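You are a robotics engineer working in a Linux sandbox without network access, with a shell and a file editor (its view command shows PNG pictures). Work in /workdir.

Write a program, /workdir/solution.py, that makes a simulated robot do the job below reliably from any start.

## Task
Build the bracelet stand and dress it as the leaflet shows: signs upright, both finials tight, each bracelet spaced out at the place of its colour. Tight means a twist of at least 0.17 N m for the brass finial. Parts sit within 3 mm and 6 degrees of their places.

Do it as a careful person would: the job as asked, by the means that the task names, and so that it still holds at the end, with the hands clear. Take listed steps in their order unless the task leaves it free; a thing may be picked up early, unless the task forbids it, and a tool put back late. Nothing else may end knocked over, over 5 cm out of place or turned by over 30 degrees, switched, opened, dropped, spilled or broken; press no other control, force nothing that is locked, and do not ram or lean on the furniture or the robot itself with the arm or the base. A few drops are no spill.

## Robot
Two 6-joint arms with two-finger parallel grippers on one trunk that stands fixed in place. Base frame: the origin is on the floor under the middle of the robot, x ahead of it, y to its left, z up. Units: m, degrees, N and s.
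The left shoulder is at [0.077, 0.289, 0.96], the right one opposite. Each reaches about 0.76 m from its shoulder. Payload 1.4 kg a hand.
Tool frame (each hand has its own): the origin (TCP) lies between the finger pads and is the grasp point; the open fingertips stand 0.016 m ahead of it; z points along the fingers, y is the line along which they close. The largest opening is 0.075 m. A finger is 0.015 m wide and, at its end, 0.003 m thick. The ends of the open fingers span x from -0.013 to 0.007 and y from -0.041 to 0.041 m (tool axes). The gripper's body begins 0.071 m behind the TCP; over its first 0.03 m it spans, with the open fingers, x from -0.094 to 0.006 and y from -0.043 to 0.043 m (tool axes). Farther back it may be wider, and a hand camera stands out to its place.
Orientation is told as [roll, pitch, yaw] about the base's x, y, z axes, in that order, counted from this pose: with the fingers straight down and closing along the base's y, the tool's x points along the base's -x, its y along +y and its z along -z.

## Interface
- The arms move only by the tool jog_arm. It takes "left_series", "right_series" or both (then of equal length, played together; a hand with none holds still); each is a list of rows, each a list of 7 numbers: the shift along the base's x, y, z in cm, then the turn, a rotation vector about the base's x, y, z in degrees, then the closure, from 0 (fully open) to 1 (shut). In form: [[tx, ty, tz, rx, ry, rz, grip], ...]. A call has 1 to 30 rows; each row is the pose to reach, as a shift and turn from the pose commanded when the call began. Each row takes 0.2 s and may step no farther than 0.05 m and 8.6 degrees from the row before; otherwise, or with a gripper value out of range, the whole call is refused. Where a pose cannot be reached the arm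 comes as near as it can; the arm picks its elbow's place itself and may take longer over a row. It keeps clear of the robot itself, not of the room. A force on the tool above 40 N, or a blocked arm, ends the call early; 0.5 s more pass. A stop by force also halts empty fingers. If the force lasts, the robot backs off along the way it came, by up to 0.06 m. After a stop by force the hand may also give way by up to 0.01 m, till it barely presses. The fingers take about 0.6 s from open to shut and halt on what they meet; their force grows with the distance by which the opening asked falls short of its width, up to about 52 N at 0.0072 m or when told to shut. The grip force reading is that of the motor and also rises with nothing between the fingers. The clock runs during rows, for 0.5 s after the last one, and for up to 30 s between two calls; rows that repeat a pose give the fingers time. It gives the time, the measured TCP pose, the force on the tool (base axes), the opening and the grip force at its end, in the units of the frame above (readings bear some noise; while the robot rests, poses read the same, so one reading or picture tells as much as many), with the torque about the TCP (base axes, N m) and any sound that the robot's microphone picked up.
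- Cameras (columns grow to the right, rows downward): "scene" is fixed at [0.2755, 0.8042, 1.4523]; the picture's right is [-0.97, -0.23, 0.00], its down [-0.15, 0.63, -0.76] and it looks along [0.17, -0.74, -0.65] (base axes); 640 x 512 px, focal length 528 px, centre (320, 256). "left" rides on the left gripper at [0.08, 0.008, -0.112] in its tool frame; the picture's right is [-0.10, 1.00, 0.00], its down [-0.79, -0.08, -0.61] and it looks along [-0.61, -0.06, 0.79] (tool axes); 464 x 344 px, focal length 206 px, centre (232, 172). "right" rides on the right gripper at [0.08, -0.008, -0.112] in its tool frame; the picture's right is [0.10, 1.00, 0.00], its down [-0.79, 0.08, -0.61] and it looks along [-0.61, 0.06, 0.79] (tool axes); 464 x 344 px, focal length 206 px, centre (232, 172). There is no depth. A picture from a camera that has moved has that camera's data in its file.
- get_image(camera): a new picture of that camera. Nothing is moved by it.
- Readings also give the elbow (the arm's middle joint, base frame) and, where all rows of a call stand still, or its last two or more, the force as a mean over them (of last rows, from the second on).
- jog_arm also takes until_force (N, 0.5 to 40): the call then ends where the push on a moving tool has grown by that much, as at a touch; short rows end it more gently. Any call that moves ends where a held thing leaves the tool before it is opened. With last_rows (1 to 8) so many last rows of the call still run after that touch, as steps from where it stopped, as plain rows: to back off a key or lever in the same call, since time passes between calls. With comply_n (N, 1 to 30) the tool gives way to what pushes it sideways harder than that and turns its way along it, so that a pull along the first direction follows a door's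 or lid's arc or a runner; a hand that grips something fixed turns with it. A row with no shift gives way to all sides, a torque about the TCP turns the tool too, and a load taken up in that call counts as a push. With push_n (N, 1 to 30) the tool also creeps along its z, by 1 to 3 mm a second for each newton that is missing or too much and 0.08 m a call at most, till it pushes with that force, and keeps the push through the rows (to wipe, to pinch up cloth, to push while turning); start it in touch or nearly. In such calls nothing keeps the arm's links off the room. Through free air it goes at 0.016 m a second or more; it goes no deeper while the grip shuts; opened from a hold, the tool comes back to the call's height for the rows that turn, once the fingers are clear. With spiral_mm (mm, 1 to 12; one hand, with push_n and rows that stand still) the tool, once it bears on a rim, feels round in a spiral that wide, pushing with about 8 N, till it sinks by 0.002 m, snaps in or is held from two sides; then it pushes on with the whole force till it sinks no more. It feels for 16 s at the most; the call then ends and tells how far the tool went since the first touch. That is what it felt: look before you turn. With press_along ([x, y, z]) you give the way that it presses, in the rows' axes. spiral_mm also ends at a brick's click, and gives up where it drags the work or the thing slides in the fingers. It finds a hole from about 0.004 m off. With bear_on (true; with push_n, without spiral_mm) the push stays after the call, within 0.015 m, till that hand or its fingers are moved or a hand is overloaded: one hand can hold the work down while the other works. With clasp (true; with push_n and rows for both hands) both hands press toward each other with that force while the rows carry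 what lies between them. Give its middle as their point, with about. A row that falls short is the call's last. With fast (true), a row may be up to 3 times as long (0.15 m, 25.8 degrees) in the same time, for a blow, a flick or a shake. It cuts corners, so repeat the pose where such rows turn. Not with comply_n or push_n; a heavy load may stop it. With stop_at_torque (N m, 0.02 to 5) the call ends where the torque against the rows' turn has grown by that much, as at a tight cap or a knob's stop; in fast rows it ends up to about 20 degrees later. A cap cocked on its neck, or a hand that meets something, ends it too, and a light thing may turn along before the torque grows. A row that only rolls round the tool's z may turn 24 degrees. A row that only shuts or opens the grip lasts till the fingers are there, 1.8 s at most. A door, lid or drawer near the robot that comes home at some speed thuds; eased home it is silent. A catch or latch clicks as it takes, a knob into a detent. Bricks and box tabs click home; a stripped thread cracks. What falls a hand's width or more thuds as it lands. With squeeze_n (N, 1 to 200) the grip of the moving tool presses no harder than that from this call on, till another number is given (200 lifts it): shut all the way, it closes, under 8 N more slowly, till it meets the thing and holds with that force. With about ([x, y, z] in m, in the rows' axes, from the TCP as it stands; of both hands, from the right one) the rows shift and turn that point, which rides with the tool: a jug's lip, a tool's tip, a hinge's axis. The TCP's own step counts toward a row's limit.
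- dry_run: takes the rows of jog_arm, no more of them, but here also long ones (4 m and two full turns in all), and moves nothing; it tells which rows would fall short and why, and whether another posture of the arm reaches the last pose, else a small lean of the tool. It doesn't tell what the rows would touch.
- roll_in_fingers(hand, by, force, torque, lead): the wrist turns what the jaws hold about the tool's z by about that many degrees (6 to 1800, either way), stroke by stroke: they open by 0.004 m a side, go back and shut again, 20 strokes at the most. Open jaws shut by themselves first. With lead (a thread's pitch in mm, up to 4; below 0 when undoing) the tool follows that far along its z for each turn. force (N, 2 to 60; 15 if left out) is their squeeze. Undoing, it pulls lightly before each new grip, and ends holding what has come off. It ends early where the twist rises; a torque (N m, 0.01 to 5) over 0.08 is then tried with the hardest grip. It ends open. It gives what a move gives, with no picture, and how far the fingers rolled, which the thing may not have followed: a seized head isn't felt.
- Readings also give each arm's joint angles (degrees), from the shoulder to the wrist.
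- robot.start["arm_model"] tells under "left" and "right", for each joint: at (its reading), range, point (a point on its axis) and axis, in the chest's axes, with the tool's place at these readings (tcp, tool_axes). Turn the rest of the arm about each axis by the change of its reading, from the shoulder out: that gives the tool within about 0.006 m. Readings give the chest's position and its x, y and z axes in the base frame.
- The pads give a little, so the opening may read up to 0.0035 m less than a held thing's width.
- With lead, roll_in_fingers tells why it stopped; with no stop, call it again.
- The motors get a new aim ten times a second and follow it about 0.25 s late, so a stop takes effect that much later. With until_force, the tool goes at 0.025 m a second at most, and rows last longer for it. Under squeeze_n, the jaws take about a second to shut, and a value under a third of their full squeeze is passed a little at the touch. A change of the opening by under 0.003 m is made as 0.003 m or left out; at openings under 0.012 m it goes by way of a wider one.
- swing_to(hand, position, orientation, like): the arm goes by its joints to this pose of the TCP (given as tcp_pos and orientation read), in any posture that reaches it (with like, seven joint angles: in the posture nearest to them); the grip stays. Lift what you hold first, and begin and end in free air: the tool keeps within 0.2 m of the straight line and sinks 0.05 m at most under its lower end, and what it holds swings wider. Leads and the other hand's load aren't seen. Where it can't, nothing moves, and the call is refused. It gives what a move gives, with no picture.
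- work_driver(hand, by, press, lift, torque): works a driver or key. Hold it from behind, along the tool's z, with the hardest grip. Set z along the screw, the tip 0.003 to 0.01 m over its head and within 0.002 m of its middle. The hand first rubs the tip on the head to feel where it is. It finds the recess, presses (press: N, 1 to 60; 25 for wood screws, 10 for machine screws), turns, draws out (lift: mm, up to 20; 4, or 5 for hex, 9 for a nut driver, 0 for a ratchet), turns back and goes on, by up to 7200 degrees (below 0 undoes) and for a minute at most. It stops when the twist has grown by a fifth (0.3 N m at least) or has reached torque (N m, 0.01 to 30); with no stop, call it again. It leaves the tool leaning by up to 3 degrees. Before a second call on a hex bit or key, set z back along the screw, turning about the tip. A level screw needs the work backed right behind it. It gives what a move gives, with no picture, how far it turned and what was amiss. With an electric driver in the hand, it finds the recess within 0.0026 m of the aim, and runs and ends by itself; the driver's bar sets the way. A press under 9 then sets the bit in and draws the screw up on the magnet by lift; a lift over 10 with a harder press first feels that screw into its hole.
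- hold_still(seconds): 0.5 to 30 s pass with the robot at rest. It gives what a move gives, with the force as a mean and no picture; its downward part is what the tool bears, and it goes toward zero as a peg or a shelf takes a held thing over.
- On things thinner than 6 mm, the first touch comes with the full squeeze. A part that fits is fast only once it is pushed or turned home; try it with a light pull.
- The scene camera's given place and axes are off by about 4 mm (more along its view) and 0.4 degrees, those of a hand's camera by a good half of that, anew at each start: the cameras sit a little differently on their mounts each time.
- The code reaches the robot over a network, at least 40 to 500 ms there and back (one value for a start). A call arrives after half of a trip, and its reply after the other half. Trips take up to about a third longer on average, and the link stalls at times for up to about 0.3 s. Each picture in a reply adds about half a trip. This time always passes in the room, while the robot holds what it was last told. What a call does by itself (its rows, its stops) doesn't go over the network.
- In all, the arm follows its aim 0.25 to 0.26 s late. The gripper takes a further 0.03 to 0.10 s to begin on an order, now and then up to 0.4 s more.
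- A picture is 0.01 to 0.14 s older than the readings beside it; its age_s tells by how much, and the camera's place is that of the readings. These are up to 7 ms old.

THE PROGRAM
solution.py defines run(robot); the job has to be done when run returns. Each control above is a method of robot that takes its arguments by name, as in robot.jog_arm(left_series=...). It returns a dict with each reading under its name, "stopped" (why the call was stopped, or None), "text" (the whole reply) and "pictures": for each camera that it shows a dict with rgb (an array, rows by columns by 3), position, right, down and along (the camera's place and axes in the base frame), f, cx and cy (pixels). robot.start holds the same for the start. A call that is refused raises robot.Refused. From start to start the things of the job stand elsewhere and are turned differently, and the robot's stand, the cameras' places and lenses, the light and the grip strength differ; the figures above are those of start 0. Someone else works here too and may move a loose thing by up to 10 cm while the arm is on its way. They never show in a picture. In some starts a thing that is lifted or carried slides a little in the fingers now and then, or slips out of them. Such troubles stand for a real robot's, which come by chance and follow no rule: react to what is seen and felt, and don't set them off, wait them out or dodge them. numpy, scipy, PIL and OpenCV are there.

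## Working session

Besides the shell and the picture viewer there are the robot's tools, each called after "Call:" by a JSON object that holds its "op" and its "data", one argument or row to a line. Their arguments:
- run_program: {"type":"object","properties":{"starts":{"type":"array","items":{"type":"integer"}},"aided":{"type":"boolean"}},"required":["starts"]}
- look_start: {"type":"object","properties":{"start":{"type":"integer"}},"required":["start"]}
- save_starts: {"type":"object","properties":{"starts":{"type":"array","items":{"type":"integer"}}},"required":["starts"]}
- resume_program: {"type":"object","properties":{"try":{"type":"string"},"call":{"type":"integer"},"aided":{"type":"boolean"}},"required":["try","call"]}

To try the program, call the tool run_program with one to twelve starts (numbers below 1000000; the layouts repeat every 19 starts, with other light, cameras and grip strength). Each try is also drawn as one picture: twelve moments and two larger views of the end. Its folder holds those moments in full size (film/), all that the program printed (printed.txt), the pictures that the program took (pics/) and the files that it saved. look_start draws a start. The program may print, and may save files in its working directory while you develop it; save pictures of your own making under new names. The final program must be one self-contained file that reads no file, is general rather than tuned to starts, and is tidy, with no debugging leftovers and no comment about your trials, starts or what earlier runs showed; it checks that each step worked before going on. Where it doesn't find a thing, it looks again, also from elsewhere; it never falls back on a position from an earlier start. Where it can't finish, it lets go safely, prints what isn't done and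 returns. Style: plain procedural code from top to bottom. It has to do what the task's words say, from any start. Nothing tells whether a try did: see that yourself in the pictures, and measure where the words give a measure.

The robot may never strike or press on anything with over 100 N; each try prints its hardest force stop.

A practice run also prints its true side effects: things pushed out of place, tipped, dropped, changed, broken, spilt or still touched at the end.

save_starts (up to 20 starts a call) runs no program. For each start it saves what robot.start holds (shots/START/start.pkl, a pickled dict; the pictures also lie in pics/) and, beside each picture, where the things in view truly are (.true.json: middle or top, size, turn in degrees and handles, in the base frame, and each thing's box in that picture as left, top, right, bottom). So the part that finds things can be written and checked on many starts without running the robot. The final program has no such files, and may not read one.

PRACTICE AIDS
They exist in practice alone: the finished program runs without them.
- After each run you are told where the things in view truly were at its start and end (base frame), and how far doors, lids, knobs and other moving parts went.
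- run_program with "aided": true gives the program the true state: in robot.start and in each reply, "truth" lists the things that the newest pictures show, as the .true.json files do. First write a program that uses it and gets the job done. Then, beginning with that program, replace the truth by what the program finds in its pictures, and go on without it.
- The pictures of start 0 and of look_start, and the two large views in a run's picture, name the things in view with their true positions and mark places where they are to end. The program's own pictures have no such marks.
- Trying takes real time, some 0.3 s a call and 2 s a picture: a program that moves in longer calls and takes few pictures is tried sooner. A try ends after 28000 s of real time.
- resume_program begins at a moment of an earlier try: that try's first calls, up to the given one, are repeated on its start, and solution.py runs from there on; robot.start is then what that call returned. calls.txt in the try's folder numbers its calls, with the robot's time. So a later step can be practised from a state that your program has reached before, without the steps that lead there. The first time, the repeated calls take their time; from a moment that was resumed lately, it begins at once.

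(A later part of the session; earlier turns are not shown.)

```bash
cd /workdir/dev; cat src/p9_carry.py
```

```text
# ---------------------------------------------------------------- picking up and carrying

DOWNWARD = np.array([0.0, 0, -1, 0, 0, 0])
# The ways in which a thing may slide and turn between the pads (mm and degrees; z is down).
SLIDES = np.array([[x, 0, z, 0, turn, 0] for x in range(-9, 10, 3) for z in range(-4, 19, 2) for turn in (-32, -22, -14, -8, -4, 0, 4, 8, 14, 22, 32)])


def holding():
    return next((hand for hand, arm in ARMS.items() if arm["held"]), None)


def held_pose(hand):
    return tool_of(hand) @ ARMS[hand]["hold"]


def carry(robot, hand, P, pace=0.012):
    glide(robot, hand, P @ inv(ARMS[hand]["hold"]), pace)


def press(robot, hand, poses, wrenches, point=(0, 0, 0)):
    """Lead the held thing through poses while a point of it bears with these forces and torques."""
    postures = joints_for(hand, poses @ inv(ARMS[hand]["hold"]))
    if not np.isfinite(postures).all():
        raise RuntimeError(f"out of the {hand} arm's reach")
    follow(robot, hand, postures, np.array([bearing(hand, q, wrench, put(P, [point])[0]) for q, wrench, P in zip(postures, wrenches, poses)]))


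def relax(robot, hand):
    """Stop pressing."""
    q = ARMS[hand]["q"]
    play(robot, hand, np.linspace(ARMS[hand]["aim"], q + lead(hand, q, 0), 4)[1:])


def sink(robot, hand, P, force):
    """Lead the held thing straight down to a pose and press it there. Gives how high (m) above that it stays."""
    start = held_pose(hand)
    parts = np.r_[eased(gap(start, P)[0], 0, 0.006), 1, 1]
    press(robot, hand, blend(start, P, parts), force * np.clip(3 * parts - 2, 0.3, 1)[:, None] * DOWNWARD)
    dbg("sunk", off(held_pose(hand), P))
    return (held_pose(hand) - P)[2, 3]


def view_with_load(hand, picture, *without):
    """The view of a picture just taken, in which what the hand holds covers its part."""
    held = ARMS[hand]["held"]
    load = [(THINGS[held]["kind"], held_pose(hand))] if held and held not in without else []
    return view_of(picture, eye_of(picture), covers(*without) + load)


def glance(robot, hand, *without):
    return view_with_load(hand, snap(robot, hand), *without)


def see_hold(hand, picture):
    """Check how the held thing sits in the fingers, and note it if it has slid, which is mostly downward."""
    if has_lost(hand):
        raise RuntimeError("it has left the fingers")
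    arm, views, down = ARMS[hand], [view_of(picture, camera_on(hand))], -tool_of(hand)[2, :3]
    kind, hold, pad = THINGS[arm["held"]]["kind"], arm["hold"], pose(rot([0, np.degrees(np.arctan2(down[0], down[2])), 0]), PAD[0])
    costs = np.array([0.025, 0, 0.004, 0, 0.006 + 0.006 * (0.03 / SHAPES[kind]["radius"]) ** 2, 0])
    likely = np.argsort(np.abs(SLIDES) @ costs - sum(likeness(kind, pad @ nudge(SLIDES) @ inv(pad) @ hold, views, 60)))
    guesses = pad @ nudge(np.vstack([np.arange(0, 17, 4)[:, None] * np.eye(6)[2], SLIDES[likely[:4]]])) @ inv(pad) @ hold
    fits = np.array([hold] + [refine(kind, T, views, [1, 0.3, 2.5, 0.4, 1.5, 1], 4, pad)[0] for T in guesses])
    slides = inv(pad) @ fits @ inv(hold) @ pad
    slides = np.c_[1000 * slides[:, :3, 3], turn_of(slides)]
    merits = [closeness(kind, T, views) for T in fits] - np.abs(slides) @ costs - np.minimum(np.arange(len(fits)), 2) * 0.07
    best = np.argmax(merits)
    dbg("hold", slides[best], merits[best], merits[0], arm["width"])
    arm["hold"] = fits[best]
    if slides[best, 2] > 4 or abs(slides[best, 4]) > 6:
        arm["grasp"] = (inv(arm["hold"]), *arm["grasp"][1:])


def misses_at(name, T):
    """How often a thing was sought in vain at about this pose."""
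    return sum(np.linalg.norm(place - middle_of(THINGS[name]["kind"], T)) < 0.012 for place in THINGS[name]["missed"])


def give_up_place(name):
    """Count a thing as lost from where it was taken to be."""
    thing = THINGS[name]
    thing["state"] = "guessed"
    thing["missed"].append(middle_of(thing["kind"], thing["pose"]))


def take(robot, name, key, station, out=LIFT):
    """Pick a thing up. Tells whether that worked; if not, the thing counts as lost."""
    hand, (_, P, back, (G, width, _)) = key[0], station
    thing, arm, opening = THINGS[name], ARMS[hand], min(width + 0.02, FULL_OPEN)
    thing["tried"].append(key)
    dbg("take", name, key, P[:3, 3], "tool z", (P @ G)[:3, 2])
    make_way(robot, hand)
    grip(robot, hand, opening)
    travel(robot, hand, joints_for(hand, moved(P @ G, back)))
    for part in (0.4, 0.0):
        seen, merit = track(thing["kind"], P, [glance(robot, hand, name)], [2.5, 2.5, 0.7, 0.3, 0.3, 3])
        dbg("seen", off(seen, P), merit)
        if merit < 0.18 - 0.08 * misses_at(name, P):
            break
        P = seen
        glide(robot, hand, moved(P @ G, part * back - 0.0007 * UP))
    else:
        if thing["rest"] != "upright" and (high := (tool_of(hand) - P @ G)[2, 3]) > 0.0005:
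            glide(robot, hand, moved(P @ G, -(0.002 + high) * UP), 0.004)
        dbg("at", err(hand, P @ G))
        grip(robot, hand, 0.0, HANDLING[thing["kind"]][3])
        dbg("width", arm["width"], width)
        if abs(arm["width"] - width) < min(0.004, 0.6 * width):
            hold = pose(inv(G)[:3, :3], np.where([1, 0, 1], (inv(tool_of(hand)) @ P)[:3, 3], inv(G)[:3, 3]))
            arm["held"], arm["hold"], arm["grasp"], thing["state"] = name, hold, station[3], "held"
            glide(robot, hand, moved(tool_of(hand), out))
            see_hold(hand, snap(robot, hand))
            return True
        grip(robot, hand, opening)
    give_up_place(name)
    glide(robot, hand, moved(P @ G, back))
    return False


def relocate(name, P, state):
    """Note the new pose of a thing, and of the parts that ride on it."""
    for rider in riders(name):
        THINGS[rider]["pose"] = P @ inv(THINGS[name]["pose"]) @ THINGS[rider]["pose"]
    THINGS[name].update(pose=P, state=state)


def let_go(robot, hand, P, back, spare, state):
    """Open the fingers on a thing that is at this pose, and draw them back."""
    arm = ARMS[hand]
    relax(robot, hand)
    relocate(arm["held"], P, state)
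    arm["held"] = None
    grip(robot, hand, arm["width"] + spare)
    glide(robot, hand, moved(tool_of(hand), back))


def hook_for(name, way):
    """Where shut fingertips go to push a thing this way: into it if it lies open, else behind it."""
    thing = THINGS[name]
    points, middle = put(thing["pose"], SHAPES[thing["kind"]]["edges"][:, :3]), middle_of(thing["kind"], thing["pose"])
    ahead = {("collar", "upright"): -0.003, ("bracelet", "lying"): 0.012}.get((thing["kind"], thing["rest"]), ((points - middle) @ way).min() - 0.014)
    place = middle + ahead * way
    return np.r_[place[:2], floor_at(place[None])]


def plan_rake(name, keep_clear):
    """The hand and the tool's way, down, along and up, by which a thing is pushed to where it can be picked up."""
    thing, close, plans = THINGS[name], ["table", *supports(name)[len(HOLDERS):]], []
    tools = np.array([downward(heading, tilt) @ spin(z=roll) for heading in range(-120, 121, 15)
                      for tilt in (-30, -15, 0, 15, 30, 45, 52, 58) for roll in (-105, -90, -45, 0, 45, 90, 105)])
    tips = put(tools, np.vstack([FINGER_POINTS[:6, :3], FINGER_POINTS[:6, :3] * [1, -1, 1]]))
    tools = moved(tools, np.c_[-tips.mean(1)[:, :2], 0.002 - tips[..., 2].min(1)])
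    for step in [length * way for length in (0.05, 0.08, 0.13) for way in turns(2, 15)[:, :3, 0]]:
        poses, hook, pull = line(thing["pose"], step, 8), hook_for(name, unit(step)), step + 0.012 * unit(step)
        points = put(poses, SHAPES[thing["kind"]]["edges"][:60, :3])
        room = room_round(points, 0.0, [name, "table"])
        if room.min() < min(room[0] - 0.002, 0.006) or not on_table(points[-1], 0.015).all() or hook[2] > points[0, :, 2].max() - 0.003:
            continue
        picks = stations_later(name, poses[-1], grasps_of(name), keep_clear) if sweep_room(keep_clear, points[-1]).min() > 0.01 else {}
        if not picks and thing["rest"] != "leaning" and hook[2] == TABLE_Z:
            continue
        ways = moved(tools[:, None], hook + np.array([LIFT, LIFT / 2, 0 * step, pull / 2, pull, pull + LIFT]))
        for hand in SIDE:
            q = joints_for(hand, ways)
            costs = strain(q).max(1)
            for k in np.argsort(costs)[:min(60, np.isfinite(costs).sum())]:
                if (room := arm_room(hand, q[k], 0.0, [name], close).min()) > 0.004 and arm_room(hand, q[k, 2], 0.0) > -0.004:
                    cost = costs[k] + 60 * max(0.015 - room, 0) + min([pick[0] for pick in picks.values()], default=5) + RANDOM.random()
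                    plans.append((cost, hand, ways[k], poses[-1]))
                    break
    if not plans:
        give_up_place(name)
        raise RuntimeError("the " + name + " is out of reach")
    return min(plans, key=lambda plan: plan[0])[1:]


def rake(robot, name, keep_clear):
    """Push a thing that no grasp can take to a better place, where it is then looked for."""
    hand, tools, P = plan_rake(name, keep_clear)
    thing = THINGS[name]
    dbg("rake", name, hand, thing["pose"][:2, 3], P[:2, 3], tools[0][:3, 2])
    make_way(robot, hand)
    grip(robot, hand, 0.0)
    travel(robot, hand, joints_for(hand, tools[0]))
    seen, merit = track(thing["kind"], thing["pose"], [glance(robot, hand, name)], [2.5, 2.5, 0.7, 0.3, 0.3, 3])
    dbg("seen", off(seen, thing["pose"]), merit)
    thing["state"] = "guessed"
    if merit > 0.18:
        for T, lower in zip(tools[[1, 2, 4, 5]], (0, 0.004, 0.005, 0)):
            glide(robot, hand, moved(T, (seen - thing["pose"])[:3, 3] * [1, 1, 0] - lower * UP), 0.006)
            dbg("raking", err(hand, T))
        thing.update(pose=P, rest=None)


def park(robot, name, wanted, keep_clear):
    """Put a thing elsewhere on the table, so that one of the wanted grasps can take it."""
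    holder = holding()
    picks = {(holder, 0): (0, None, None, ARMS[holder]["grasp"])} if holder else picks_of(name, grasps_of(name))
    if not picks:
        return rake(robot, name, keep_clear)
    (hand, g), (_, P, back, _), rest = plan_parking(name, picks, wanted, keep_clear)
    dbg("park", name, hand, g, rest, P[:2, 3])
    if holder or take(robot, name, (hand, g), picks[hand, g]):
        travel(robot, hand, joints_for(hand, moved(P, LIFT) @ inv(ARMS[hand]["hold"])))
        see_hold(hand, snap(robot, hand))
        carry(robot, hand, moved(P, -0.003 * UP), 0.006)
        dbg("down", off(held_pose(hand), P))
        THINGS[name]["rest"] = rest
        let_go(robot, hand, moved(P, (held_pose(hand) - P)[:3, 3] * [1, 1, 0]), back, 0.02, "loose" if rest else "guessed")


# ---------------------------------------------------------------- finding lost things

# The merit of a find at which the search for a thing ends.
SURELY = 0.48


def straight_below(name, views):
    """The likeliest pose of a thing that has dropped straight down: into a slot, or onto a post or bar."""
    kind, start = THINGS[name]["kind"], THINGS[name]["pose"]
    poses = line(start, min(TABLE_Z - put(start, SHAPES[kind]["edges"][:, :3])[:, 2].min(), 0) * UP, 60)
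    near = best_views(views, start)
    T, merit = settle_on(kind, poses[np.argmax(sum(likeness(kind, poses, near)))], near, [3] * 6)
    return merit, "caught", T


def could_lie(name, rest, T):
    """Whether a thing could be at a pose: over the table and, if it leans, touching something that it isn't sunk into."""
    kind = THINGS[name]["kind"]
    room = thing_room(kind, T, [name, "tray 1", "tray 2"]) if rest == "leaning" else 0.0
    borne = room < 0.006 or thing_room(kind, T, [name]) < 0.006
    sunk = min(room, put(T, SHAPES[kind]["edges"][:, :3])[:, 2].min() - TABLE_Z) < -0.005
    return on_table(middle_of(kind, T), -0.01) and borne and not sunk


def close_views(robot, name, T, count):
    kind = THINGS[name]["kind"]
    return circle(robot, nearer_hand(middle_of(kind, T)), middle_of(kind, T), 0.19 + 0.5 * SHAPES[kind]["radius"], count)


def inspect(robot, name, rest, T, views):
    """Look at a possible find from near by. Gives its merit, the way it lies and its pose."""
    kind = THINGS[name]["kind"]
    centre = middle_of(kind, T)
    views += close_views(robot, name, T, 3)
    near = best_views(views, pose(p=centre))
    fits = search(kind, near, RESTS[kind], centre, 0.02)
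    if kind != "base":
        starts = [T] + [fit[2] for fit in sorted(fits, key=lambda fit: -fit[0])[:2]]
        fits += [(merit, "leaning", T) for T, merit in [fit_freely(kind, T, near) for T in starts]]
    if rest == "caught":
        fits.append(straight_below(name, near))
    dbg("   fits", *[f"{fit[1]} {fit[0]:.2f}" for fit in sorted(fits, key=lambda fit: -fit[0])[:4]])
    fits = [fit for fit in fits if could_lie(name, *fit[1:])]
    merit, rest, T = max(fits, key=lambda fit: fit[0] + 0.06 * (fit[1] in RESTS[kind]), default=(0, rest, T))
    if kind == "bracelet":
        hues = hues_of(T, near)
        merit -= max(hues.values()) - hues[name.split()[0]]
    if kind in SLOT_Y and rest in ("lying", "leaning"):
        T = print_up(T, near)
    return merit - 0.06 * misses_at(name, T), rest, T


def overlook(robot):
    """Views of the whole table from high up."""
    views = []
    for hand in SIDE:
        make_way(robot, hand)
        for place in SURVEY:
            if load_room(hand, posture(hand, *place)) > 0.02:
                travel(robot, hand, posture(hand, *place))
                views.append(glance(robot, hand))
    return views


def find_again(robot, name):
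    """Look for a lost thing: where it last lay, then round that place, then all over the table."""
    thing, kind = THINGS[name], THINGS[name]["kind"]
    centre, finds = np.r_[middle_of(kind, thing["pose"])[:2], TABLE_Z + 0.02], []
    if views := close_views(robot, name, thing["pose"], 3 * bool(thing["rest"])):
        T, merit = track(kind, thing["pose"], views, [3, 3, 0.7, 0.3, 0.3, 4], trust=0.02)
        dbg("stayed", name, off(T, thing["pose"]), merit)
        if merit > 0.4 - 0.15 * (gap(T, thing["pose"])[0] < 0.003) + 0.08 * max(misses_at(name, T) - 1, 0):
            return relocate(name, T, "loose")
    views += circle(robot, nearer_hand(centre), centre, 0.32, 3)
    for stage in ("near", "everywhere", "odd spots"):
        if stage == "near":
            found = search(kind, views, RESTS[kind], centre, 0.13) + ([straight_below(name, views)] if views and kind != "base" else [])
        elif stage == "everywhere":
            views += overlook(robot)
            found = find(kind, views, RESTS[kind]) + search(kind, views, RESTS[kind], THINGS["base"]["pose"][:3, 3], 0.14)
        else:
            found = [(0.3, "leaning", moved(spin(), spot)) for spot in odd_spots(views)[:4]]
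        fresh = lambda T: all(np.linalg.norm(middle_of(kind, T) - middle_of(kind, find[2])) > 0.025 for find in finds)
        budget = len(finds) + 3
        for merit, rest, T in sorted(found, key=lambda entry: -entry[0]):
            if merit > 0.2 and fresh(T) and on_table(middle_of(kind, T), -0.01) and len(finds) < budget and max([find[0] for find in finds], default=0) < SURELY:
                finds.append(inspect(robot, name, rest, T, views))
                dbg("candidate", name, merit, rest, middle_of(kind, T), "->", *finds[-1][:2], middle_of(kind, finds[-1][2]))
        if max([find[0] for find in finds], default=0) >= SURELY:
            break
    merit, rest, T = max(finds, key=lambda find: find[0], default=(0, None, None))
    if merit < 0.33:
        raise LookupError("the " + name + " is nowhere to be seen")
    thing["rest"] = rest
    relocate(name, T, "loose")
    dbg("FOUND", name)


def is_all_known():
    return all(thing["state"] != "guessed" for thing in THINGS.values())


def has_lost(hand):
    return ARMS[hand]["width"] < 0.0012


def recover(robot, searching=True):
    """Note a thing that has left the fingers, let go of what is gripped but not carried, and look for all that is lost."""
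    for hand, arm in ARMS.items():
        if arm["held"] == "base":
            let_go(robot, hand, on_plan(plan_of(held_pose(hand))), LIFT, 0.014, "guessed")
        elif arm["held"] and has_lost(hand):
            dbg("LOST", arm["held"], held_pose(hand)[:3, 3])
            THINGS[arm["held"]].update(pose=held_pose(hand), rest=None, state="guessed")
            arm["held"] = None
        elif not arm["held"] and arm["grip"] == 1 and arm["width"] > 0.005:
            grip(robot, hand, arm["width"] + 0.016)
    for name in [name for name, thing in THINGS.items() if thing["state"] == "guessed" and searching]:
        find_again(robot, name)
```

```bash
cd /workdir/dev; cat src/pa_base.py src/pb_fit.py
```

```text
# ---------------------------------------------------------------- sliding the base to face the robot

BASE_HALF = np.array([0.104, 0.102])
# The base is held by the wall between a socket and its rear or front face.
BASE_GRASPS = [grasp for x, width in ((90.25, 27.5), (-72.25, 63.5)) for yaw in (90, -90)
               for grasp in pinches(shift(x=x / 1000) @ spin(z=yaw), 0, -7, (-30, -15, 0, 15, 30), width)]
BASE_DRAG, BASE_GYRATION = 5.5, 0.15
# The stretches of x in which the base is stood: near for building on it, far for signs that are held with much tilt.
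NEAR, FAR = (0.36, 0.41), (0.465, 0.5)


def on_plan(rows):
    """Poses of the base for rows of x, y and yaw."""
    rows = np.asarray(rows, float)
    return pose(rot(rows[..., 2:] * UP), rows * [1, 1, 0] + (TABLE_Z + 0.028) * UP)


def plan_of(T):
    return np.r_[T[:2, 3], yaw_of(T)]


def slide_rows(corners, step):
    """Rows of x, y and yaw that pass through these corners, about a step apart."""
    legs = [np.linspace(a, b, int(np.linalg.norm((b - a) * [1, 1, 0.002]) / step) + 2)[1:] for a, b in zip(corners, corners[1:])]
    return np.vstack([corners[0], *legs])


def sweep_room(rows, points):
    """The least distance of each point from the base on its way."""
    over = np.abs(put(inv(on_plan(rows)), points)[..., :2]) - BASE_HALF
    return (np.linalg.norm(np.maximum(over, 0), axis=-1) + np.minimum(over.max(-1), 0)).min(0)


def places_in(stretch):
    """Plan rows at which the base stands in a stretch, facing the robot and well on the table."""
    return [np.array([max(x, TABLE[0, 0] + 0.112), y, 0]) for x in np.linspace(*stretch, 6) for y in np.linspace(-0.06, 0.06, 13)]


def stands_in(stretch):
    misses = np.abs(np.array(places_in(stretch)) - plan_of(THINGS["base"]["pose"]))
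    return (misses < [0.02, 0.015, 5]).all(1).any()


def plan_slide(stretch):
    """A way for the base into a stretch: a shift, a turn and a shift. Gives its rows and the parts that lie in that way."""
    start = plan_of(THINGS["base"]["pose"])
    names = [name for name in THINGS if name not in built() + ["trunk"]]
    outlines = [put(THINGS[name]["pose"], SHAPES[THINGS[name]["kind"]]["edges"][:, :3]) for name in names]
    outlines = [points[np.argsort(points[:, 2] > TABLE_Z + 0.05, kind="stable")[:80]] for points in outlines]
    firsts, points = np.cumsum([0] + [len(points) for points in outlines[:-1]]), np.vstack(outlines)
    kinds = np.array([THINGS[name]["kind"] for name in names])
    movable = np.isin(kinds, ["bar", "collar", "finial", "bracelet"])
    asked = np.minimum(np.minimum.reduceat(sweep_room([start], points), firsts) - 0.002, 0.012)
    lack = lambda rows: np.maximum(asked - np.minimum.reduceat(sweep_room(rows, points), firsts), 0)
    price = lambda rows: np.where(movable, lack(rows) > 0.004, lack(rows) * np.where(kinds == "tray", 150, 400)).sum() + 0.01 * len(rows)
    goal = min(places_in(stretch), key=lambda goal: price([goal]) + 40 * max(goal[0] - stretch[0] - 0.01, 0) + 300 * goal[1] ** 2 + np.hypot(*(goal - start)[:2]))
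    pivots = [start[:2]] + [goal[:2] + [x, y] for x in np.arange(0, 0.15, 0.015) for y in np.arange(-0.06, 0.08, 0.015)]
    ways = [[start, np.r_[pivot, start[2]], np.r_[pivot, 0], goal] for pivot in pivots] if abs(start[2]) > 15 else [[start, goal]]
    rows = slide_rows(min(ways, key=lambda corners: price(slide_rows(corners, 0.025))), 0.005)
    dbg("slide", start, goal, {n: round(1000 * v) for n, v in zip(names, lack(rows)) if v > 0})
    return rows, [name for name, hit in zip(names, movable & (lack(rows) > 0.004)) if hit]


def best_stroke(rows):
    """The (hand, grasp) that takes the base farthest along these rows, and for how many rows."""
    strokes = []
    for hand in SIDE:
        for g, (G, width, price) in enumerate(BASE_GRASPS):
            tools = on_plan(rows) @ G
            q, above = joints_for(hand, tools), joints_for(hand, moved(tools, LIFT))
            costs = np.maximum(strain(q), strain(above))
            count = np.argmin(np.r_[costs < 1.5, False])
            count = np.argmin(np.r_[arm_room(hand, q[:count], width + 0.016, built()) > 0.008, False])
            if count > 1 and arm_room(hand, q[0], width + 0.016, ["base"]) > 0.003:
                strokes.append((count - 15 * (costs[:count].mean() + price) - 3 * THINGS["base"]["tried"].count((hand, g)), (hand, g), count))
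    if not strokes:
        raise RuntimeError("no hold on the base")
    return max(strokes)[1:]


def drag_wrenches(rows):
    """The force and torque that keep the base sliding along these rows."""
    twists = unit(np.gradient(rows, axis=0) * [1, 1, np.radians(BASE_GYRATION)]) * BASE_DRAG
    return twists @ np.array([[1, 0, 0, 0, 0, 0], [0, 1, 0, 0, 0, 0], [0, 0, 0, 0, 0, BASE_GYRATION]])


def see_base(robot, hand):
    """Fit the base anew from where the hand is; if it isn't there, it counts as lost."""
    T, merit = track("base", THINGS["base"]["pose"], [glance(robot, hand, "base")], [4, 4, 1, 0.3, 0.3, 2])
    dbg("base", (plan_of(T) - plan_of(THINGS["base"]["pose"])) * [1000, 1000, 1], round(merit, 2))
    if merit < 0.35:
        THINGS["base"]["state"] = "guessed"
        raise RuntimeError("it isn't where it was")
    relocate("base", on_plan(plan_of(T)), "loose")
    return T


def stroke_base(robot, rows):
    """Take the base by a wall and slide it along as many of these rows as one hand can."""
    (hand, g), count = best_stroke(rows)
    (G, width, _), arm, base = BASE_GRASPS[g], ARMS[hand], THINGS["base"]
    base["tried"].append((hand, g))
    make_way(robot, hand)
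    grip(robot, hand, width + 0.016)
    travel(robot, hand, joints_for(hand, moved(base["pose"] @ G, LIFT)))
    B = see_base(robot, hand)
    glide(robot, hand, moved(B @ G, 0.012 * UP))
    glide(robot, hand, moved(B @ G, -0.002 * UP), 0.006)
    dbg("at", err(hand, B @ G), hand, width, count, len(rows))
    grip(robot, hand, 0.0)
    dbg("width", arm["width"], width)
    if abs(arm["width"] - width) > 0.004:
        raise RuntimeError("its wall isn't between the fingers")
    arm["held"], arm["hold"], base["state"] = "base", inv(tool_of(hand)) @ B, "held"
    path = rows[:count] + (plan_of(B) - rows[0]) * [1, 1, 0] * np.linspace(1, 0, count)[:, None]
    level = B @ inv(on_plan(plan_of(B)))
    for part in np.array_split(np.arange(count), count // 12 + 1):
        press(robot, hand, level @ on_plan(path[part]), drag_wrenches(path)[part] + 2 * DOWNWARD)
        dbg("lag", off(held_pose(hand), level @ on_plan(path[part[-1]])))
    let_go(robot, hand, on_plan(plan_of(held_pose(hand))), LIFT, 0.014, "loose")
    see_base(robot, hand)


def any_fitting(name):
    """All the grasps by which a thing is fitted, as stations."""
    return {key: (0, None, None, grasp) for key, grasp in grasps_of(name, True).items()}


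def put_aside(robot, name, rows):
    park(robot, name, any_fitting(name), rows)


def clear_round(robot):
    """Move away the parts that no hand could get at once the bars are on."""
    rows = [plan_of(THINGS["base"]["pose"])]
    for name in [name for name, thing in THINGS.items() if thing["kind"] in ("bracelet", "finial", "bar") and name not in built()]:
        for _ in range(4):
            try:
                recover(robot)
                P = THINGS[name]["pose"]
                if holding():
                    put_aside(robot, ARMS[holding()]["held"], rows)
                elif sweep_room(rows, P[None, :3, 3]) < 0.15 and not stations_later(name, P, grasps_of(name), rows):
                    put_aside(robot, name, rows)
                else:
                    break
            except mishaps(robot) as trouble:
                print(f"{name}: {trouble}")


def place_base(robot, stretch):
    """Slide the base into a stretch and turn its front to the robot, after clearing its way."""
    for _ in range(20):
        try:
            recover(robot)
            if stands_in(stretch) and not holding():
                return
            dbg("MARK", "face")
            rows, in_the_way = plan_slide(stretch)
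            for name in [ARMS[holding()]["held"]] if holding() else in_the_way:
                if is_all_known():
                    put_aside(robot, name, rows[::-4][::-1])
            if is_all_known() and not holding():
                stroke_base(robot, rows)
        except mishaps(robot) as trouble:
            print(f"base: {trouble}")
    raise LookupError("the base didn't slide into place")


# ---------------------------------------------------------------- fitting parts together

# How a kind goes in: the corner that leads (mm), and along x and y: the tilt toward it, how far aside of its mate it comes down (mm)
# and the force (N) with which it then slides up to it. The last two are negative where the held part has the hole.
ENTRIES = {"sign": ((2, 27, -27), (14, 8), (1.2, 2.5, 0), (1.1, 1.4, 0)), "post": ((10, 10, 0), (8, 8), (3.5, 3.5, 0), (1, 1, 0)),
           "collar": ((11, 11, -4.5), (9, 9), (-2, -2, 0), (-1.2, -1.2, 0)), "bar": ((7.5, 7.5, -23), (8, 8), (-2.5, -2.5, 0), (-1.4, -1.4, 0)),
           "finial": ((2, 2, -11), (11, 11), (-1.8, -1.8, 0), (-1, -1, 0))}
WAYS = np.array([[1, 1, 0], [1, -1, 0], [-1, 1, 0], [-1, -1, 0]])
# A post leans in its socket by this share of its height before it resists.
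POST_PLAY = 0.045
# The entry in stages: rows; shares of the way aside and of the mate's play; height (mm); shares of both tilts; shares of both
# sideways forces; and the downward force (N).
ENTRY_STAGES = [(0, 1, 0, 4, 1, 1, 0, 0, 0), (4, 1, 0, -3, 1, 1, 0, 0, 0), (2, 1, 0, -3, 1, 1, 0, 0, 2.5),
                (4, -0.3, -1, -3, 1, 1, 1.2, 1.2, 2.5), (2, -0.3, -1, -4, 1, 1, 1.2, 1.2, 2.5),
                (5, -0.3, -1, -4, 0, 1, 1, 1.8, 2), (1, -0.3, -1, -4, 0, 1, 1, 1.8, 2),
                (6, -0.3, -1, -5, 0, 0, 0.7, 1.3, 2.5), (3, 0, -0.3, -6, 0, 0, 0.2, 0.3, 3.5)]


def stages(*keys):
    """Values, one a row, that go evenly from each key (rows, values...) to the next."""
    keys = np.array(keys, float)
    return np.stack([np.interp(np.arange(1, keys[:, 0].sum() + 1), np.cumsum(keys[:, 0]), column) for column in keys[:, 1:].T], -1)


def entry_poses(entry, mouth, way):
    """Poses of a part about the mouth of its place, row by row, the forces on its leading corner, and that corner."""
    corner, (along, across), aside, force, play = entry
    rows, corner = stages(*ENTRY_STAGES), (way + UP) * corner / 1000
    places = rows[:, 2:3] * UP + (rows[:, 1:2] * play - rows[:, :1] * aside) * way
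    tilts = pose(rot(rows[:, [4, 3, 3]] * [-way[1] * across, way[0] * along, 0]))
    forces = (rows[:, [5, 6, 6]] * force * way) @ mouth[:3, :3].T - rows[:, 7:] * UP
    return mouth @ pose(p=corner + places / 1000) @ tilts @ pose(p=-corner), forces, corner


def best_ways(hand, entry, mouth, post):
    """The corners toward which the held part can be tilted, first the one with the most room."""
    costs = []
    for way in WAYS:
        poses = entry_poses(entry, mouth, way)[0][::3]
        q = joints_for(hand, poses @ inv(ARMS[hand]["hold"]))
        room = min(arm_room(hand, q, ARMS[hand]["width"], [post]).min(), thing_room(THINGS[ARMS[hand]["held"]]["kind"], poses, [post or "base"]).min())
        costs.append(strain(q).max() + 100 * max(0.015 - room, 0) if room > 0 else np.inf)
    dbg("ways", np.array(costs))
    return [WAYS[k] for k in np.argsort(costs) if np.isfinite(costs[k])]


def catch(robot, hand, entry, mouth, way):
    """Dip one corner into its mate, slide up to it and straighten, first one way and then the other.
    Gives how deep (m) the part then is."""
    poses, forces, corner = entry_poses(entry, mouth, way)
    carry(robot, hand, poses[0], 0.008)
    dbg("catch", way[:2], (put(inv(mouth) @ held_pose(hand), [corner])[0] - corner) * 1000)
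    for part in np.split(np.arange(len(poses)), [6, 12, 18]):
        press(robot, hand, poses[part], np.c_[forces, 0 * forces][part], corner)
        reached = put(inv(mouth) @ held_pose(hand), [corner])[0] - corner
        dbg("   ..", reached * 1000, turn_of(inv(mouth) @ held_pose(hand)))
        if (reached * way * np.sign(entry[3])).max() > 0.007 + entry[4] / 1000:
            return 0.0
    return -reached[2]


def entry_for(step):
    """A kind's entry, widened by how far (mm) its post leans at that height."""
    corner, tilts, aside, force = ENTRIES[step["family"]]
    play = POST_PLAY * (SHAFT[step["post"]] + TENON * (step["family"] != "collar")) if step["post"] else 0
    return corner, tilts, np.array(aside) - play / 2 * (step["family"] != "finial"), force, play


def anchor(robot, hand, mate, picture=None):
    """The pose that takes a part of the stand from where it is noted to where this hand's camera sees it.
    The base stands in for a part that is hidden; if neither is there, the base counts as lost."""
    picture, thing, base = picture or snap(robot, hand), THINGS[mate], THINGS["base"]["pose"]
    if ARMS[hand]["held"]:
        see_hold(hand, picture)
    view = view_with_load(hand, picture, mate, "base")
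    seen, share, count, _ = refine("base", base, [view], [3, 3, 2, 0.5, 0.5, 1], 5)
    offset, merit = seen @ inv(base) if share > 0.6 else np.eye(4), 0.0
    dbg("base", off(offset @ thing["pose"], thing["pose"]), share, count)
    if mate != "base":
        seen, merit = track(thing["kind"], offset @ thing["pose"], [view], [2, 2, 1, 1, 1, 1.5])
        dbg("mate", off(seen @ shift(z=SHAFT.get(mate, 0) / 1000), thing["pose"] @ shift(z=SHAFT.get(mate, 0) / 1000)), merit)
        offset = seen @ inv(thing["pose"]) if merit > 0.4 else offset
    if count > 25 and share < 0.3 and merit < 0.25:
        THINGS["base"]["state"] = "guessed"
        raise RuntimeError("the base isn't where it was")
    return offset


def enter_mouth(robot, hand, goal, step):
    """Lead the held part into or over its mate, by another corner at each try. Gives how deep (m) it then is."""
    entry, mouth = entry_for(step), goal @ shift(z=step["depth"])
    if not (ways := best_ways(hand, entry, mouth, step["post"])):
        raise RuntimeError("no room to tilt it")
    if step["post"]:
        carry(robot, hand, mouth @ shift(z=0.004), 0.008)
    return catch(robot, hand, entry, mouth, ways[step["attempt"] % len(ways)])


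def insert(robot, hand, P, step, mate):
    """Set a sign or post into the base, or a collar or bar over its post. Tells whether it went home.
    One that has slid in the fingers unseen seems to stay high, so later tries allow for that."""
    goal = anchor(robot, hand, mate) @ P
    return enter_mouth(robot, hand, goal, step) > 0.006 and sink(robot, hand, goal, 5) < (0.016 if step["attempt"] > 1 else 0.003)


def withdraw(robot, hand, step):
    """Take the held part straight off its place, if it is there."""
    base, now = THINGS["base"]["pose"], held_pose(hand)
    place, out = (base @ step["place"])[:3, 3], base[:3, :3] @ step["out"]
    left = (place + out - now[:3, 3]) @ unit(out)
    if 0.002 < left < np.linalg.norm(out) + 0.03 and np.linalg.norm(np.cross(place - now[:3, 3], unit(out))) < 0.03:
        relax(robot, hand)
        if step["family"] == "bracelet":
            carry(robot, hand, now := moved(now, (place[2] - now[2, 3]) * UP), 0.006)
        carry(robot, hand, moved(now, left * unit(out)), 0.006)


def hang(robot, hand, P, step, mate):
    """Lower a bracelet onto its bar, and again with a corrected aim till it is at its place."""
    along, bias = THINGS["base"]["pose"][:3, :3] @ unit(step["out"]), 0.0
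    for left in range(6)[::-1]:
        goal = anchor(robot, hand, mate) @ P
        carry(robot, hand, moved(goal, -bias * along - SAG - 0.001 * UP), 0.004)
        miss = (held_pose(hand) - goal)[:3, 3] @ along
        dbg("hung", off(held_pose(hand), goal), bias * 1000)
        if abs(miss) < 0.0008 or not left:
            break
        bias += 0.7 * miss
        carry(robot, hand, moved(goal, 0.012 * along), 0.005)


def thread(robot, hand, P, step, mate):
    """Pass a bracelet over the end of its bar and along to its place. Tells whether it went on."""
    out, goal = THINGS["base"]["pose"][:3, :3] @ step["out"], anchor(robot, hand, mate) @ P
    carry(robot, hand, moved(goal, out - 0.008 * unit(out)), 0.008)
    dbg("mouth", off(held_pose(hand), moved(goal, out)))
    carry(robot, hand, moved(goal, 0.012 * unit(out)), 0.008)
    if (held_pose(hand) - goal)[:3, 3] @ unit(out) > 0.018:
        return False
    hang(robot, hand, P, step, mate)
    return True
```

```bash
cd /workdir/dev; cat src/pc_screw.py src/pd_job.py
```

```text
# ---------------------------------------------------------------- screwing a finial on

TURNING_GRASP = pinches(spin(), 0, -8, (35,), 24)[0]
THREAD_LENGTH, THREAD_PITCH = 0.0053, 0.0008
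# The twist asked for, and the most that the joints' friction adds to its reading (N m).
TIGHT, TWIST_FRICTION = 0.17, 0.1


def is_fast(robot, hand, mate):
    """Try with a light pull whether the held finial is on its thread: then it hardly rises, or its bar rises with it."""
    relax(robot, hand)
    start, bar = held_pose(hand), anchor(robot, hand, mate) @ THINGS[mate]["pose"]
    carry(robot, hand, moved(start, 0.011 * UP), 0.004)
    views, lift = [glance(robot, hand, mate)], held_pose(hand) @ inv(start)
    stayed, rose = [closeness("bar", refine("bar", T, views, [1, 1, 0.5, 1, 1, 1], 3)[0], views) for T in (bar, lift @ bar)]
    dbg("pull", off(held_pose(hand), start), stayed, rose)
    if fast := (held_pose(hand) - start)[2, 3] < 0.004 or rose > max(stayed + 0.08, 0.4):
        sink(robot, hand, start, 4)
    return fast


def set_on_stud(robot, hand, P, step, mate):
    """Set a finial on its stud. Tells whether the thread took it; one that drops right down belongs on the other post."""
    goal, finial = anchor(robot, hand, mate) @ P, THINGS[ARMS[hand]["held"]]
    height = sink(robot, hand, goal, 3) if enter_mouth(robot, hand, goal, step) > 0.002 else step["depth"]
    if abs(height - THREAD_LENGTH) < 0.002 or is_fast(robot, hand, mate):
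        return True
    if height < THREAD_LENGTH:
        finial["misfit"] = step["post"]
    return False


def about_stud(goal, height, yaws):
    """Poses of a finial that stands so high above its place, at these turns."""
    return moved(goal @ pose(rot(np.asarray(yaws, float)[:, None] * UP)), height * UP)


def stroke_of(hand, goal, name, mate):
    """The longest run of turns, clockwise from above, through which the hand can follow a finial."""
    yaws = np.arange(180, -181, -5)
    q = joints_for(hand, about_stud(goal, 0.0, yaws) @ TURNING_GRASP[0])
    fine = np.maximum(strain(q), strain(joints_for(hand, about_stud(goal, 0.045, yaws) @ TURNING_GRASP[0]))) < 1.1
    fine[fine] = arm_room(hand, q[fine], 0.04, [name], [mate]) > 0.006
    run = max(np.split(np.arange(len(yaws)), np.nonzero(~fine)[0]), key=len)
    return yaws[run[fine[run]]]


def turn_on_stud(robot, hand, goal, turns, yaw, force=0.0):
    """Turn the hand about the stud to that yaw, bearing down with that force on a finial that has had so many turns."""
    now, height = yaw_of(inv(goal) @ held_pose(hand)), max(THREAD_LENGTH - THREAD_PITCH * turns, 0) + 0.0005
    yaws = np.linspace(now, yaw, int(abs(yaw - now) / 6.5) + 3)[1:]
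    press(robot, hand, about_stud(goal, height, yaws), np.tile(force * DOWNWARD, (len(yaws), 1)), (0, 0, -0.011))


def tighten(robot, step, mate):
    """Screw a finial down, stroke by stroke, till it has twice resisted with more than the twist that is asked for."""
    finial, P = THINGS[step["by"]], THINGS["base"]["pose"] @ step["place"]
    hand, yaws = max([(hand, stroke_of(hand, P, step["by"], mate)) for hand in SIDE], key=lambda stroke: len(stroke[1]))
    if len(yaws) < 8:
        raise RuntimeError("no room to turn it")
    arm, stops = ARMS[hand], np.linspace(yaws[0], yaws[-1], len(yaws) // 12 + 2)
    dbg("tighten", hand, stops)
    make_way(robot, hand)
    grip(robot, hand, 0.04)
    travel(robot, hand, joints_for(hand, about_stud(P, 0.045, stops)[0] @ TURNING_GRASP[0]))
    goal, arm["hold"] = anchor(robot, hand, mate) @ P, inv(TURNING_GRASP[0])
    carry(robot, hand, about_stud(goal, THREAD_LENGTH, stops)[0], 0.006)
    while step["resisted"] < 2:
        turn_on_stud(robot, hand, goal, step["turns"], stops[0])
        grip(robot, hand, 0.0, 45)
        if abs(arm["width"] - 0.024) > 0.004:
            finial["state"] = "guessed"
            grip(robot, hand, 0.04)
            glide(robot, hand, moved(tool_of(hand), LIFT))
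            raise RuntimeError("it isn't between the fingers")
        if step["turns"] > 13:
            step["turns"] = 6.0
            if not is_fast(robot, hand, mate):
                finial.update(state="held", misfit=step["post"])
                arm["held"], arm["grasp"] = step["by"], TURNING_GRASP
                glide(robot, hand, moved(tool_of(hand), LIFT / 2))
            raise RuntimeError("it doesn't get tight")
        for start, stop in zip(stops, stops[1:]) if step["turns"] > 4.5 else [stops[[0, -1]]]:
            if step["resisted"] < 2:
                step["turns"] += (start - stop) / 360
                turn_on_stud(robot, hand, goal, step["turns"], stop, 1)
                step["resisted"] += step["turns"] > 5.5 and arm["twist"] > TIGHT + TWIST_FRICTION
                dbg("   turn", step["turns"], off(held_pose(hand), about_stud(goal, 0, [stop])[0]), arm["twist"])
        relax(robot, hand)
        grip(robot, hand, 0.04)
    glide(robot, hand, moved(tool_of(hand), LIFT))


# ---------------------------------------------------------------- the job

def built():
    return ["base"] + [name for name, thing in THINGS.items() if thing["state"] == "placed"]


def spare_for(step):
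    return 0.007 if step["family"] == "sign" else 0.016


def mate_of(step):
    P = THINGS["base"]["pose"] @ step["place"]
    return min((name for name in built() if THINGS[name]["kind"] == step["mate"]), key=lambda name: gap(THINGS[name]["pose"], P)[0])


def stations_on_stand(name, step, grasps):
    base = THINGS["base"]["pose"]
    return stations(name, base @ step["place"], grasps, base[:3, :3] @ step["out"], spare_for(step), built())


def suits(name, step):
    thing = THINGS[name]
    return step["part"] in (name, thing["kind"]) and thing["state"] != "placed" and thing.get("misfit", "") != step["post"]


def best_pick(step):
    """The part that is fetched for a step, the (hand, grasp) that serves both to pick it up and to fit it, if there is one,
    and its stations where it lies and on the stand."""
    options = []
    for name in [name for name in THINGS if suits(name, step)]:
        wanted = stations_on_stand(name, step, grasps_of(name, True))
        picks = picks_of(name, usable(wanted))
        key, cost = cheapest(picks, wanted)
        options.append((min(cost, 100) + 100 * (not wanted), name, key, picks, wanted))
    return min(options, key=lambda option: option[0])[1:]


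def stretch_for(step, todo):
    """Where the base has to stand for a step."""
    base = THINGS["base"]
    if step["family"] != "sign" or stands_in(FAR):
        return FAR if step["family"] == "sign" else NEAR
    now = base["pose"]
    relocate("base", now if stands_in(NEAR) else on_plan(places_in(NEAR)[6]), "loose")
    fine = all(best_pick(other)[1] for other in todo if other["family"] == "sign")
    relocate("base", now, "loose")
    return NEAR if fine else FAR


def fetch(robot, step):
    """Pick up a part for this step with a grasp that also serves at its place, or make such a grasp possible."""
    name, key, picks, wanted = best_pick(step)
    if not wanted:
        raise RuntimeError("no hand can put it in its place")
    if key:
        take(robot, name, key, picks[key])
    else:
        park(robot, name, wanted, [plan_of(THINGS["base"]["pose"])])


def try_fit(robot, hand, P, step):
    """One try at fitting the held part. Tells whether it worked."""
    fit = {"bracelet": thread, "finial": set_on_stud}.get(step["family"], insert)
    try:
        return fit(robot, hand, P, step, mate_of(step))
    except mishaps(robot) as trouble:
        if has_lost(hand) or not is_all_known():
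            raise
        print(f"{step['part']}: {trouble}")
        return fit is set_on_stud and is_fast(robot, hand, mate_of(step))


def deliver(robot, hand, step):
    """Take the held part to its place and fit it, or put it down if it is held amiss."""
    arm, name, base = ARMS[hand], ARMS[hand]["held"], THINGS["base"]["pose"]
    for step["attempt"] in range(7):
        withdraw(robot, hand, step)
        if step["attempt"] == 6 or not suits(name, step) or not (found := stations_on_stand(name, step, {(hand, 0): arm["grasp"]})):
            break
        _, P, back, _ = found[hand, 0]
        travel(robot, hand, joints_for(hand, moved(P, base[:3, :3] @ step["out"]) @ inv(arm["hold"])))
        dbg("MARK", "hover " + step["part"], hand, P, back)
        if try_fit(robot, hand, P, step):
            step.update(by=name, turns=0.0, resisted=0)
            return let_go(robot, hand, moved(P, -SAG * (step["family"] == "bracelet")), back, spare_for(step), "placed")
    if suits(name, step) or not step["attempt"]:
        park(robot, name, stations_on_stand(name, step, grasps_of(name, True)) or any_fitting(name), [plan_of(base)])


def rehang(robot, step):
    """Take a bracelet that hangs beside its place, and hang it anew."""
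    name, place = step["by"], THINGS["base"]["pose"] @ step["place"]
    if not (found := stations(name, THINGS[name]["pose"], grasps_of(name, True), SAG, 0.01, built())):
        raise RuntimeError("no hand can shift it")
    key = min(found, key=lambda key: found[key][0])
    if take(robot, name, key, found[key], SAG):
        P = min(place @ HANDLING["bracelet"][2], key=lambda P: gap(P, held_pose(key[0]))[1])
        hang(robot, key[0], P, step, mate_of(step))
        let_go(robot, key[0], moved(P, -SAG), found[key][2], 0.01, "placed")


def miss_of(step, T):
    """How far (m) a part at this pose is from its place, in that place's axes; a bracelet's x runs along its bar."""
    return (inv(THINGS["base"]["pose"] @ step["place"]) @ T)[:3, 3] + SAG * (step["family"] == "bracelet")


def skew_of(step, T):
    """The angle between a bracelet's axis and that of its bar."""
    return np.degrees(np.arccos(min(abs((THINGS["base"]["pose"] @ step["place"])[:3, 0] @ T[:3, 0]), 1)))


def is_seated(step, T):
    """Whether a part at this pose is in its place; for a bracelet, anywhere on its half of the bar will do."""
    slack = {"bracelet": [0.085, 0.01, 0.007], "finial": [0.009, 0.009, 0.008], "bar": [0.009, 0.009, 0.003]}
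    return (np.abs(miss_of(step, T)) < slack.get(step["family"], [0.004, 0.004, 0.003])).all()


def review(steps):
    """Open the steps whose part is no longer placed, and count a part as placed that has dropped into its place."""
    for step in steps:
        if step["by"] and THINGS[step["by"]]["state"] != "placed":
            step["by"] = None
        if not step["by"] and not any(suits(name, step) for name in THINGS):
            for thing in THINGS.values():
                thing.pop("misfit", None)
        for name, thing in THINGS.items():
            if not step["by"] and suits(name, step) and thing["state"] == "loose" and is_seated(step, thing["pose"]):
                step["by"], thing["state"] = name, "placed"


def see_part(robot, step):
    """The pose of a placed part, seen from where the nearer hand is or else from other sides; None if it isn't there.
    At the final check it is measured from two sides."""
    name, hung, views, fits = step["by"], step["family"] == "bracelet", [], []
    thing, hand = THINGS[name], min(SIDE, key=lambda hand: gap(tool_of(hand), THINGS[name]["pose"])[0])
    centre, place = middle_of(thing["kind"], thing["pose"]), THINGS["base"]["pose"] @ step["place"]
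    spread, trust, least = ([5, 1, 0.5, 1, 1, 7], 0.0, 0.25) if hung else ([2] * 6, 0.08, 0.3)
    for again in range(3 + step["done"]):
        near = not again and np.linalg.norm(tool_of(hand)[:3, 3] - centre) < 0.13 and not step["done"]
        hand = hand if near else nearer_hand(centre)
        if view := glance(robot, hand) if near else look_at(robot, hand, centre, 0.19, views, [name], place[:3, 0] * hung):
            views.append(view)
            offset = anchor(robot, hand, mate_of(step), view["picture"])
            seen, merit = track(thing["kind"], offset @ thing["pose"], [view_with_load(hand, view["picture"], name)],
                                spread, offset @ pose(place[:3, :3], centre), trust)
            dbg("CHECK", name, 1000 * miss_of(step, inv(offset) @ seen), skew_of(step, inv(offset) @ seen), merit)
            if merit > least and is_seated(step, inv(offset) @ seen):
                fits.append(inv(offset) @ seen)
        if len(fits) > step["done"]:
            break
    return blend(fits[0], fits[-1], [0.5])[0] if fits else None


def is_in_place(robot, step):
    """Look whether a part is where it belongs. A bracelet that hangs beside its place or askew is hung anew."""
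    name, seen = step["by"], see_part(robot, step)
    dbg("TRUE", step)
    if seen is None:
        THINGS[name]["state"] = "guessed"
        find_again(robot, name)
        review([step])
        return bool(step["by"]) and step["family"] != "bracelet"
    if step["family"] == "bracelet" and (abs(miss_of(step, seen)[0]) > 0.0015 + 0.0003 * step["done"] or skew_of(step, seen) > 3.5):
        THINGS[name]["pose"], step["done"] = seen, False
        rehang(robot, step)
        return False
    return True


def next_step(todo):
    """The first step that is open; of those that the leaflet shows together, one that is begun goes first."""
    held = holding() and ARMS[holding()]["held"]
    begun = lambda step: step["by"] or held and suits(held, step)
    return next((step for step in todo if step["family"] == todo[0]["family"] != "bracelet" and begun(step)), todo[0])


def make_ready(robot, step, todo):
    """Stand the base where a step needs it as long as it can be gripped, and clear the room round it before the first bar."""
    kinds = [THINGS[name]["kind"] for name in built()]
    if not set(kinds) & set(POSTS):
        place_base(robot, stretch_for(step, todo))
    if step["family"] == "bar" and "bar" not in kinds:
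        clear_round(robot)


def advance(robot, step, todo):
    """Do the next thing that a step needs. Tells whether the step is then done."""
    if not step["by"] and not holding():
        make_ready(robot, step, todo)
    if not step["by"] and not holding() and is_all_known():
        fetch(robot, step)
    if not step["by"] and holding():
        deliver(robot, holding(), step)
    if step["by"] and step["family"] == "finial" and step["resisted"] < 2:
        tighten(robot, step, mate_of(step))
    return bool(step["by"]) and is_in_place(robot, step)


def assemble(robot, todo):
    """Work through the steps, with further tries after any mishap; those that are done leave the list."""
    tries = 0
    while todo and (tries := tries + 1) <= 16:
        dbg("MARK", "step " + todo[0]["part"], todo)
        try:
            recover(robot)
            review(todo)
            if advance(robot, step := next_step(todo), todo):
                step["done"], tries = True, 0
                todo[:] = [other for other in todo if other is not step]
        except mishaps(robot) as trouble:
            print(f"{todo[0]['part']}: {trouble}")


def stand_clear(robot, todo):
    """Put down what is still held, and take both arms away from the stand."""
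    for _ in range(4):
        try:
            recover(robot, False)
            if hand := holding():
                for step in todo[:1]:
                    withdraw(robot, hand, step)
                put_aside(robot, ARMS[hand]["held"], [plan_of(THINGS["base"]["pose"])])
            for hand in SIDE:
                make_way(robot, hand)
            return
        except mishaps(robot) as trouble:
            print(trouble)
    if hand := holding():
        grip(robot, hand, FULL_OPEN)


def run(robot):
    steps = leaflet_steps()
    todo = list(steps)
    for arm in ARMS.values():
        arm.update(grip=0.0, held=None)
    note(robot.start)
    try:
        for hand in SIDE:
            swing(robot, hand, posture(hand, *SURVEY[0]))
        look_round(robot)
        assemble(robot, todo)
        if not todo:
            todo += sorted((step for step in steps if step["family"] == "bracelet"), key=lambda step: step["place"][1, 3] > 0)
            assemble(robot, todo)
    except (LookupError, *mishaps(robot)) as trouble:
        print(trouble)
    stand_clear(robot, todo)
    print("Not done: " + ", ".join(step["part"] for step in todo) if todo else "The stand is built and dressed.")
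```

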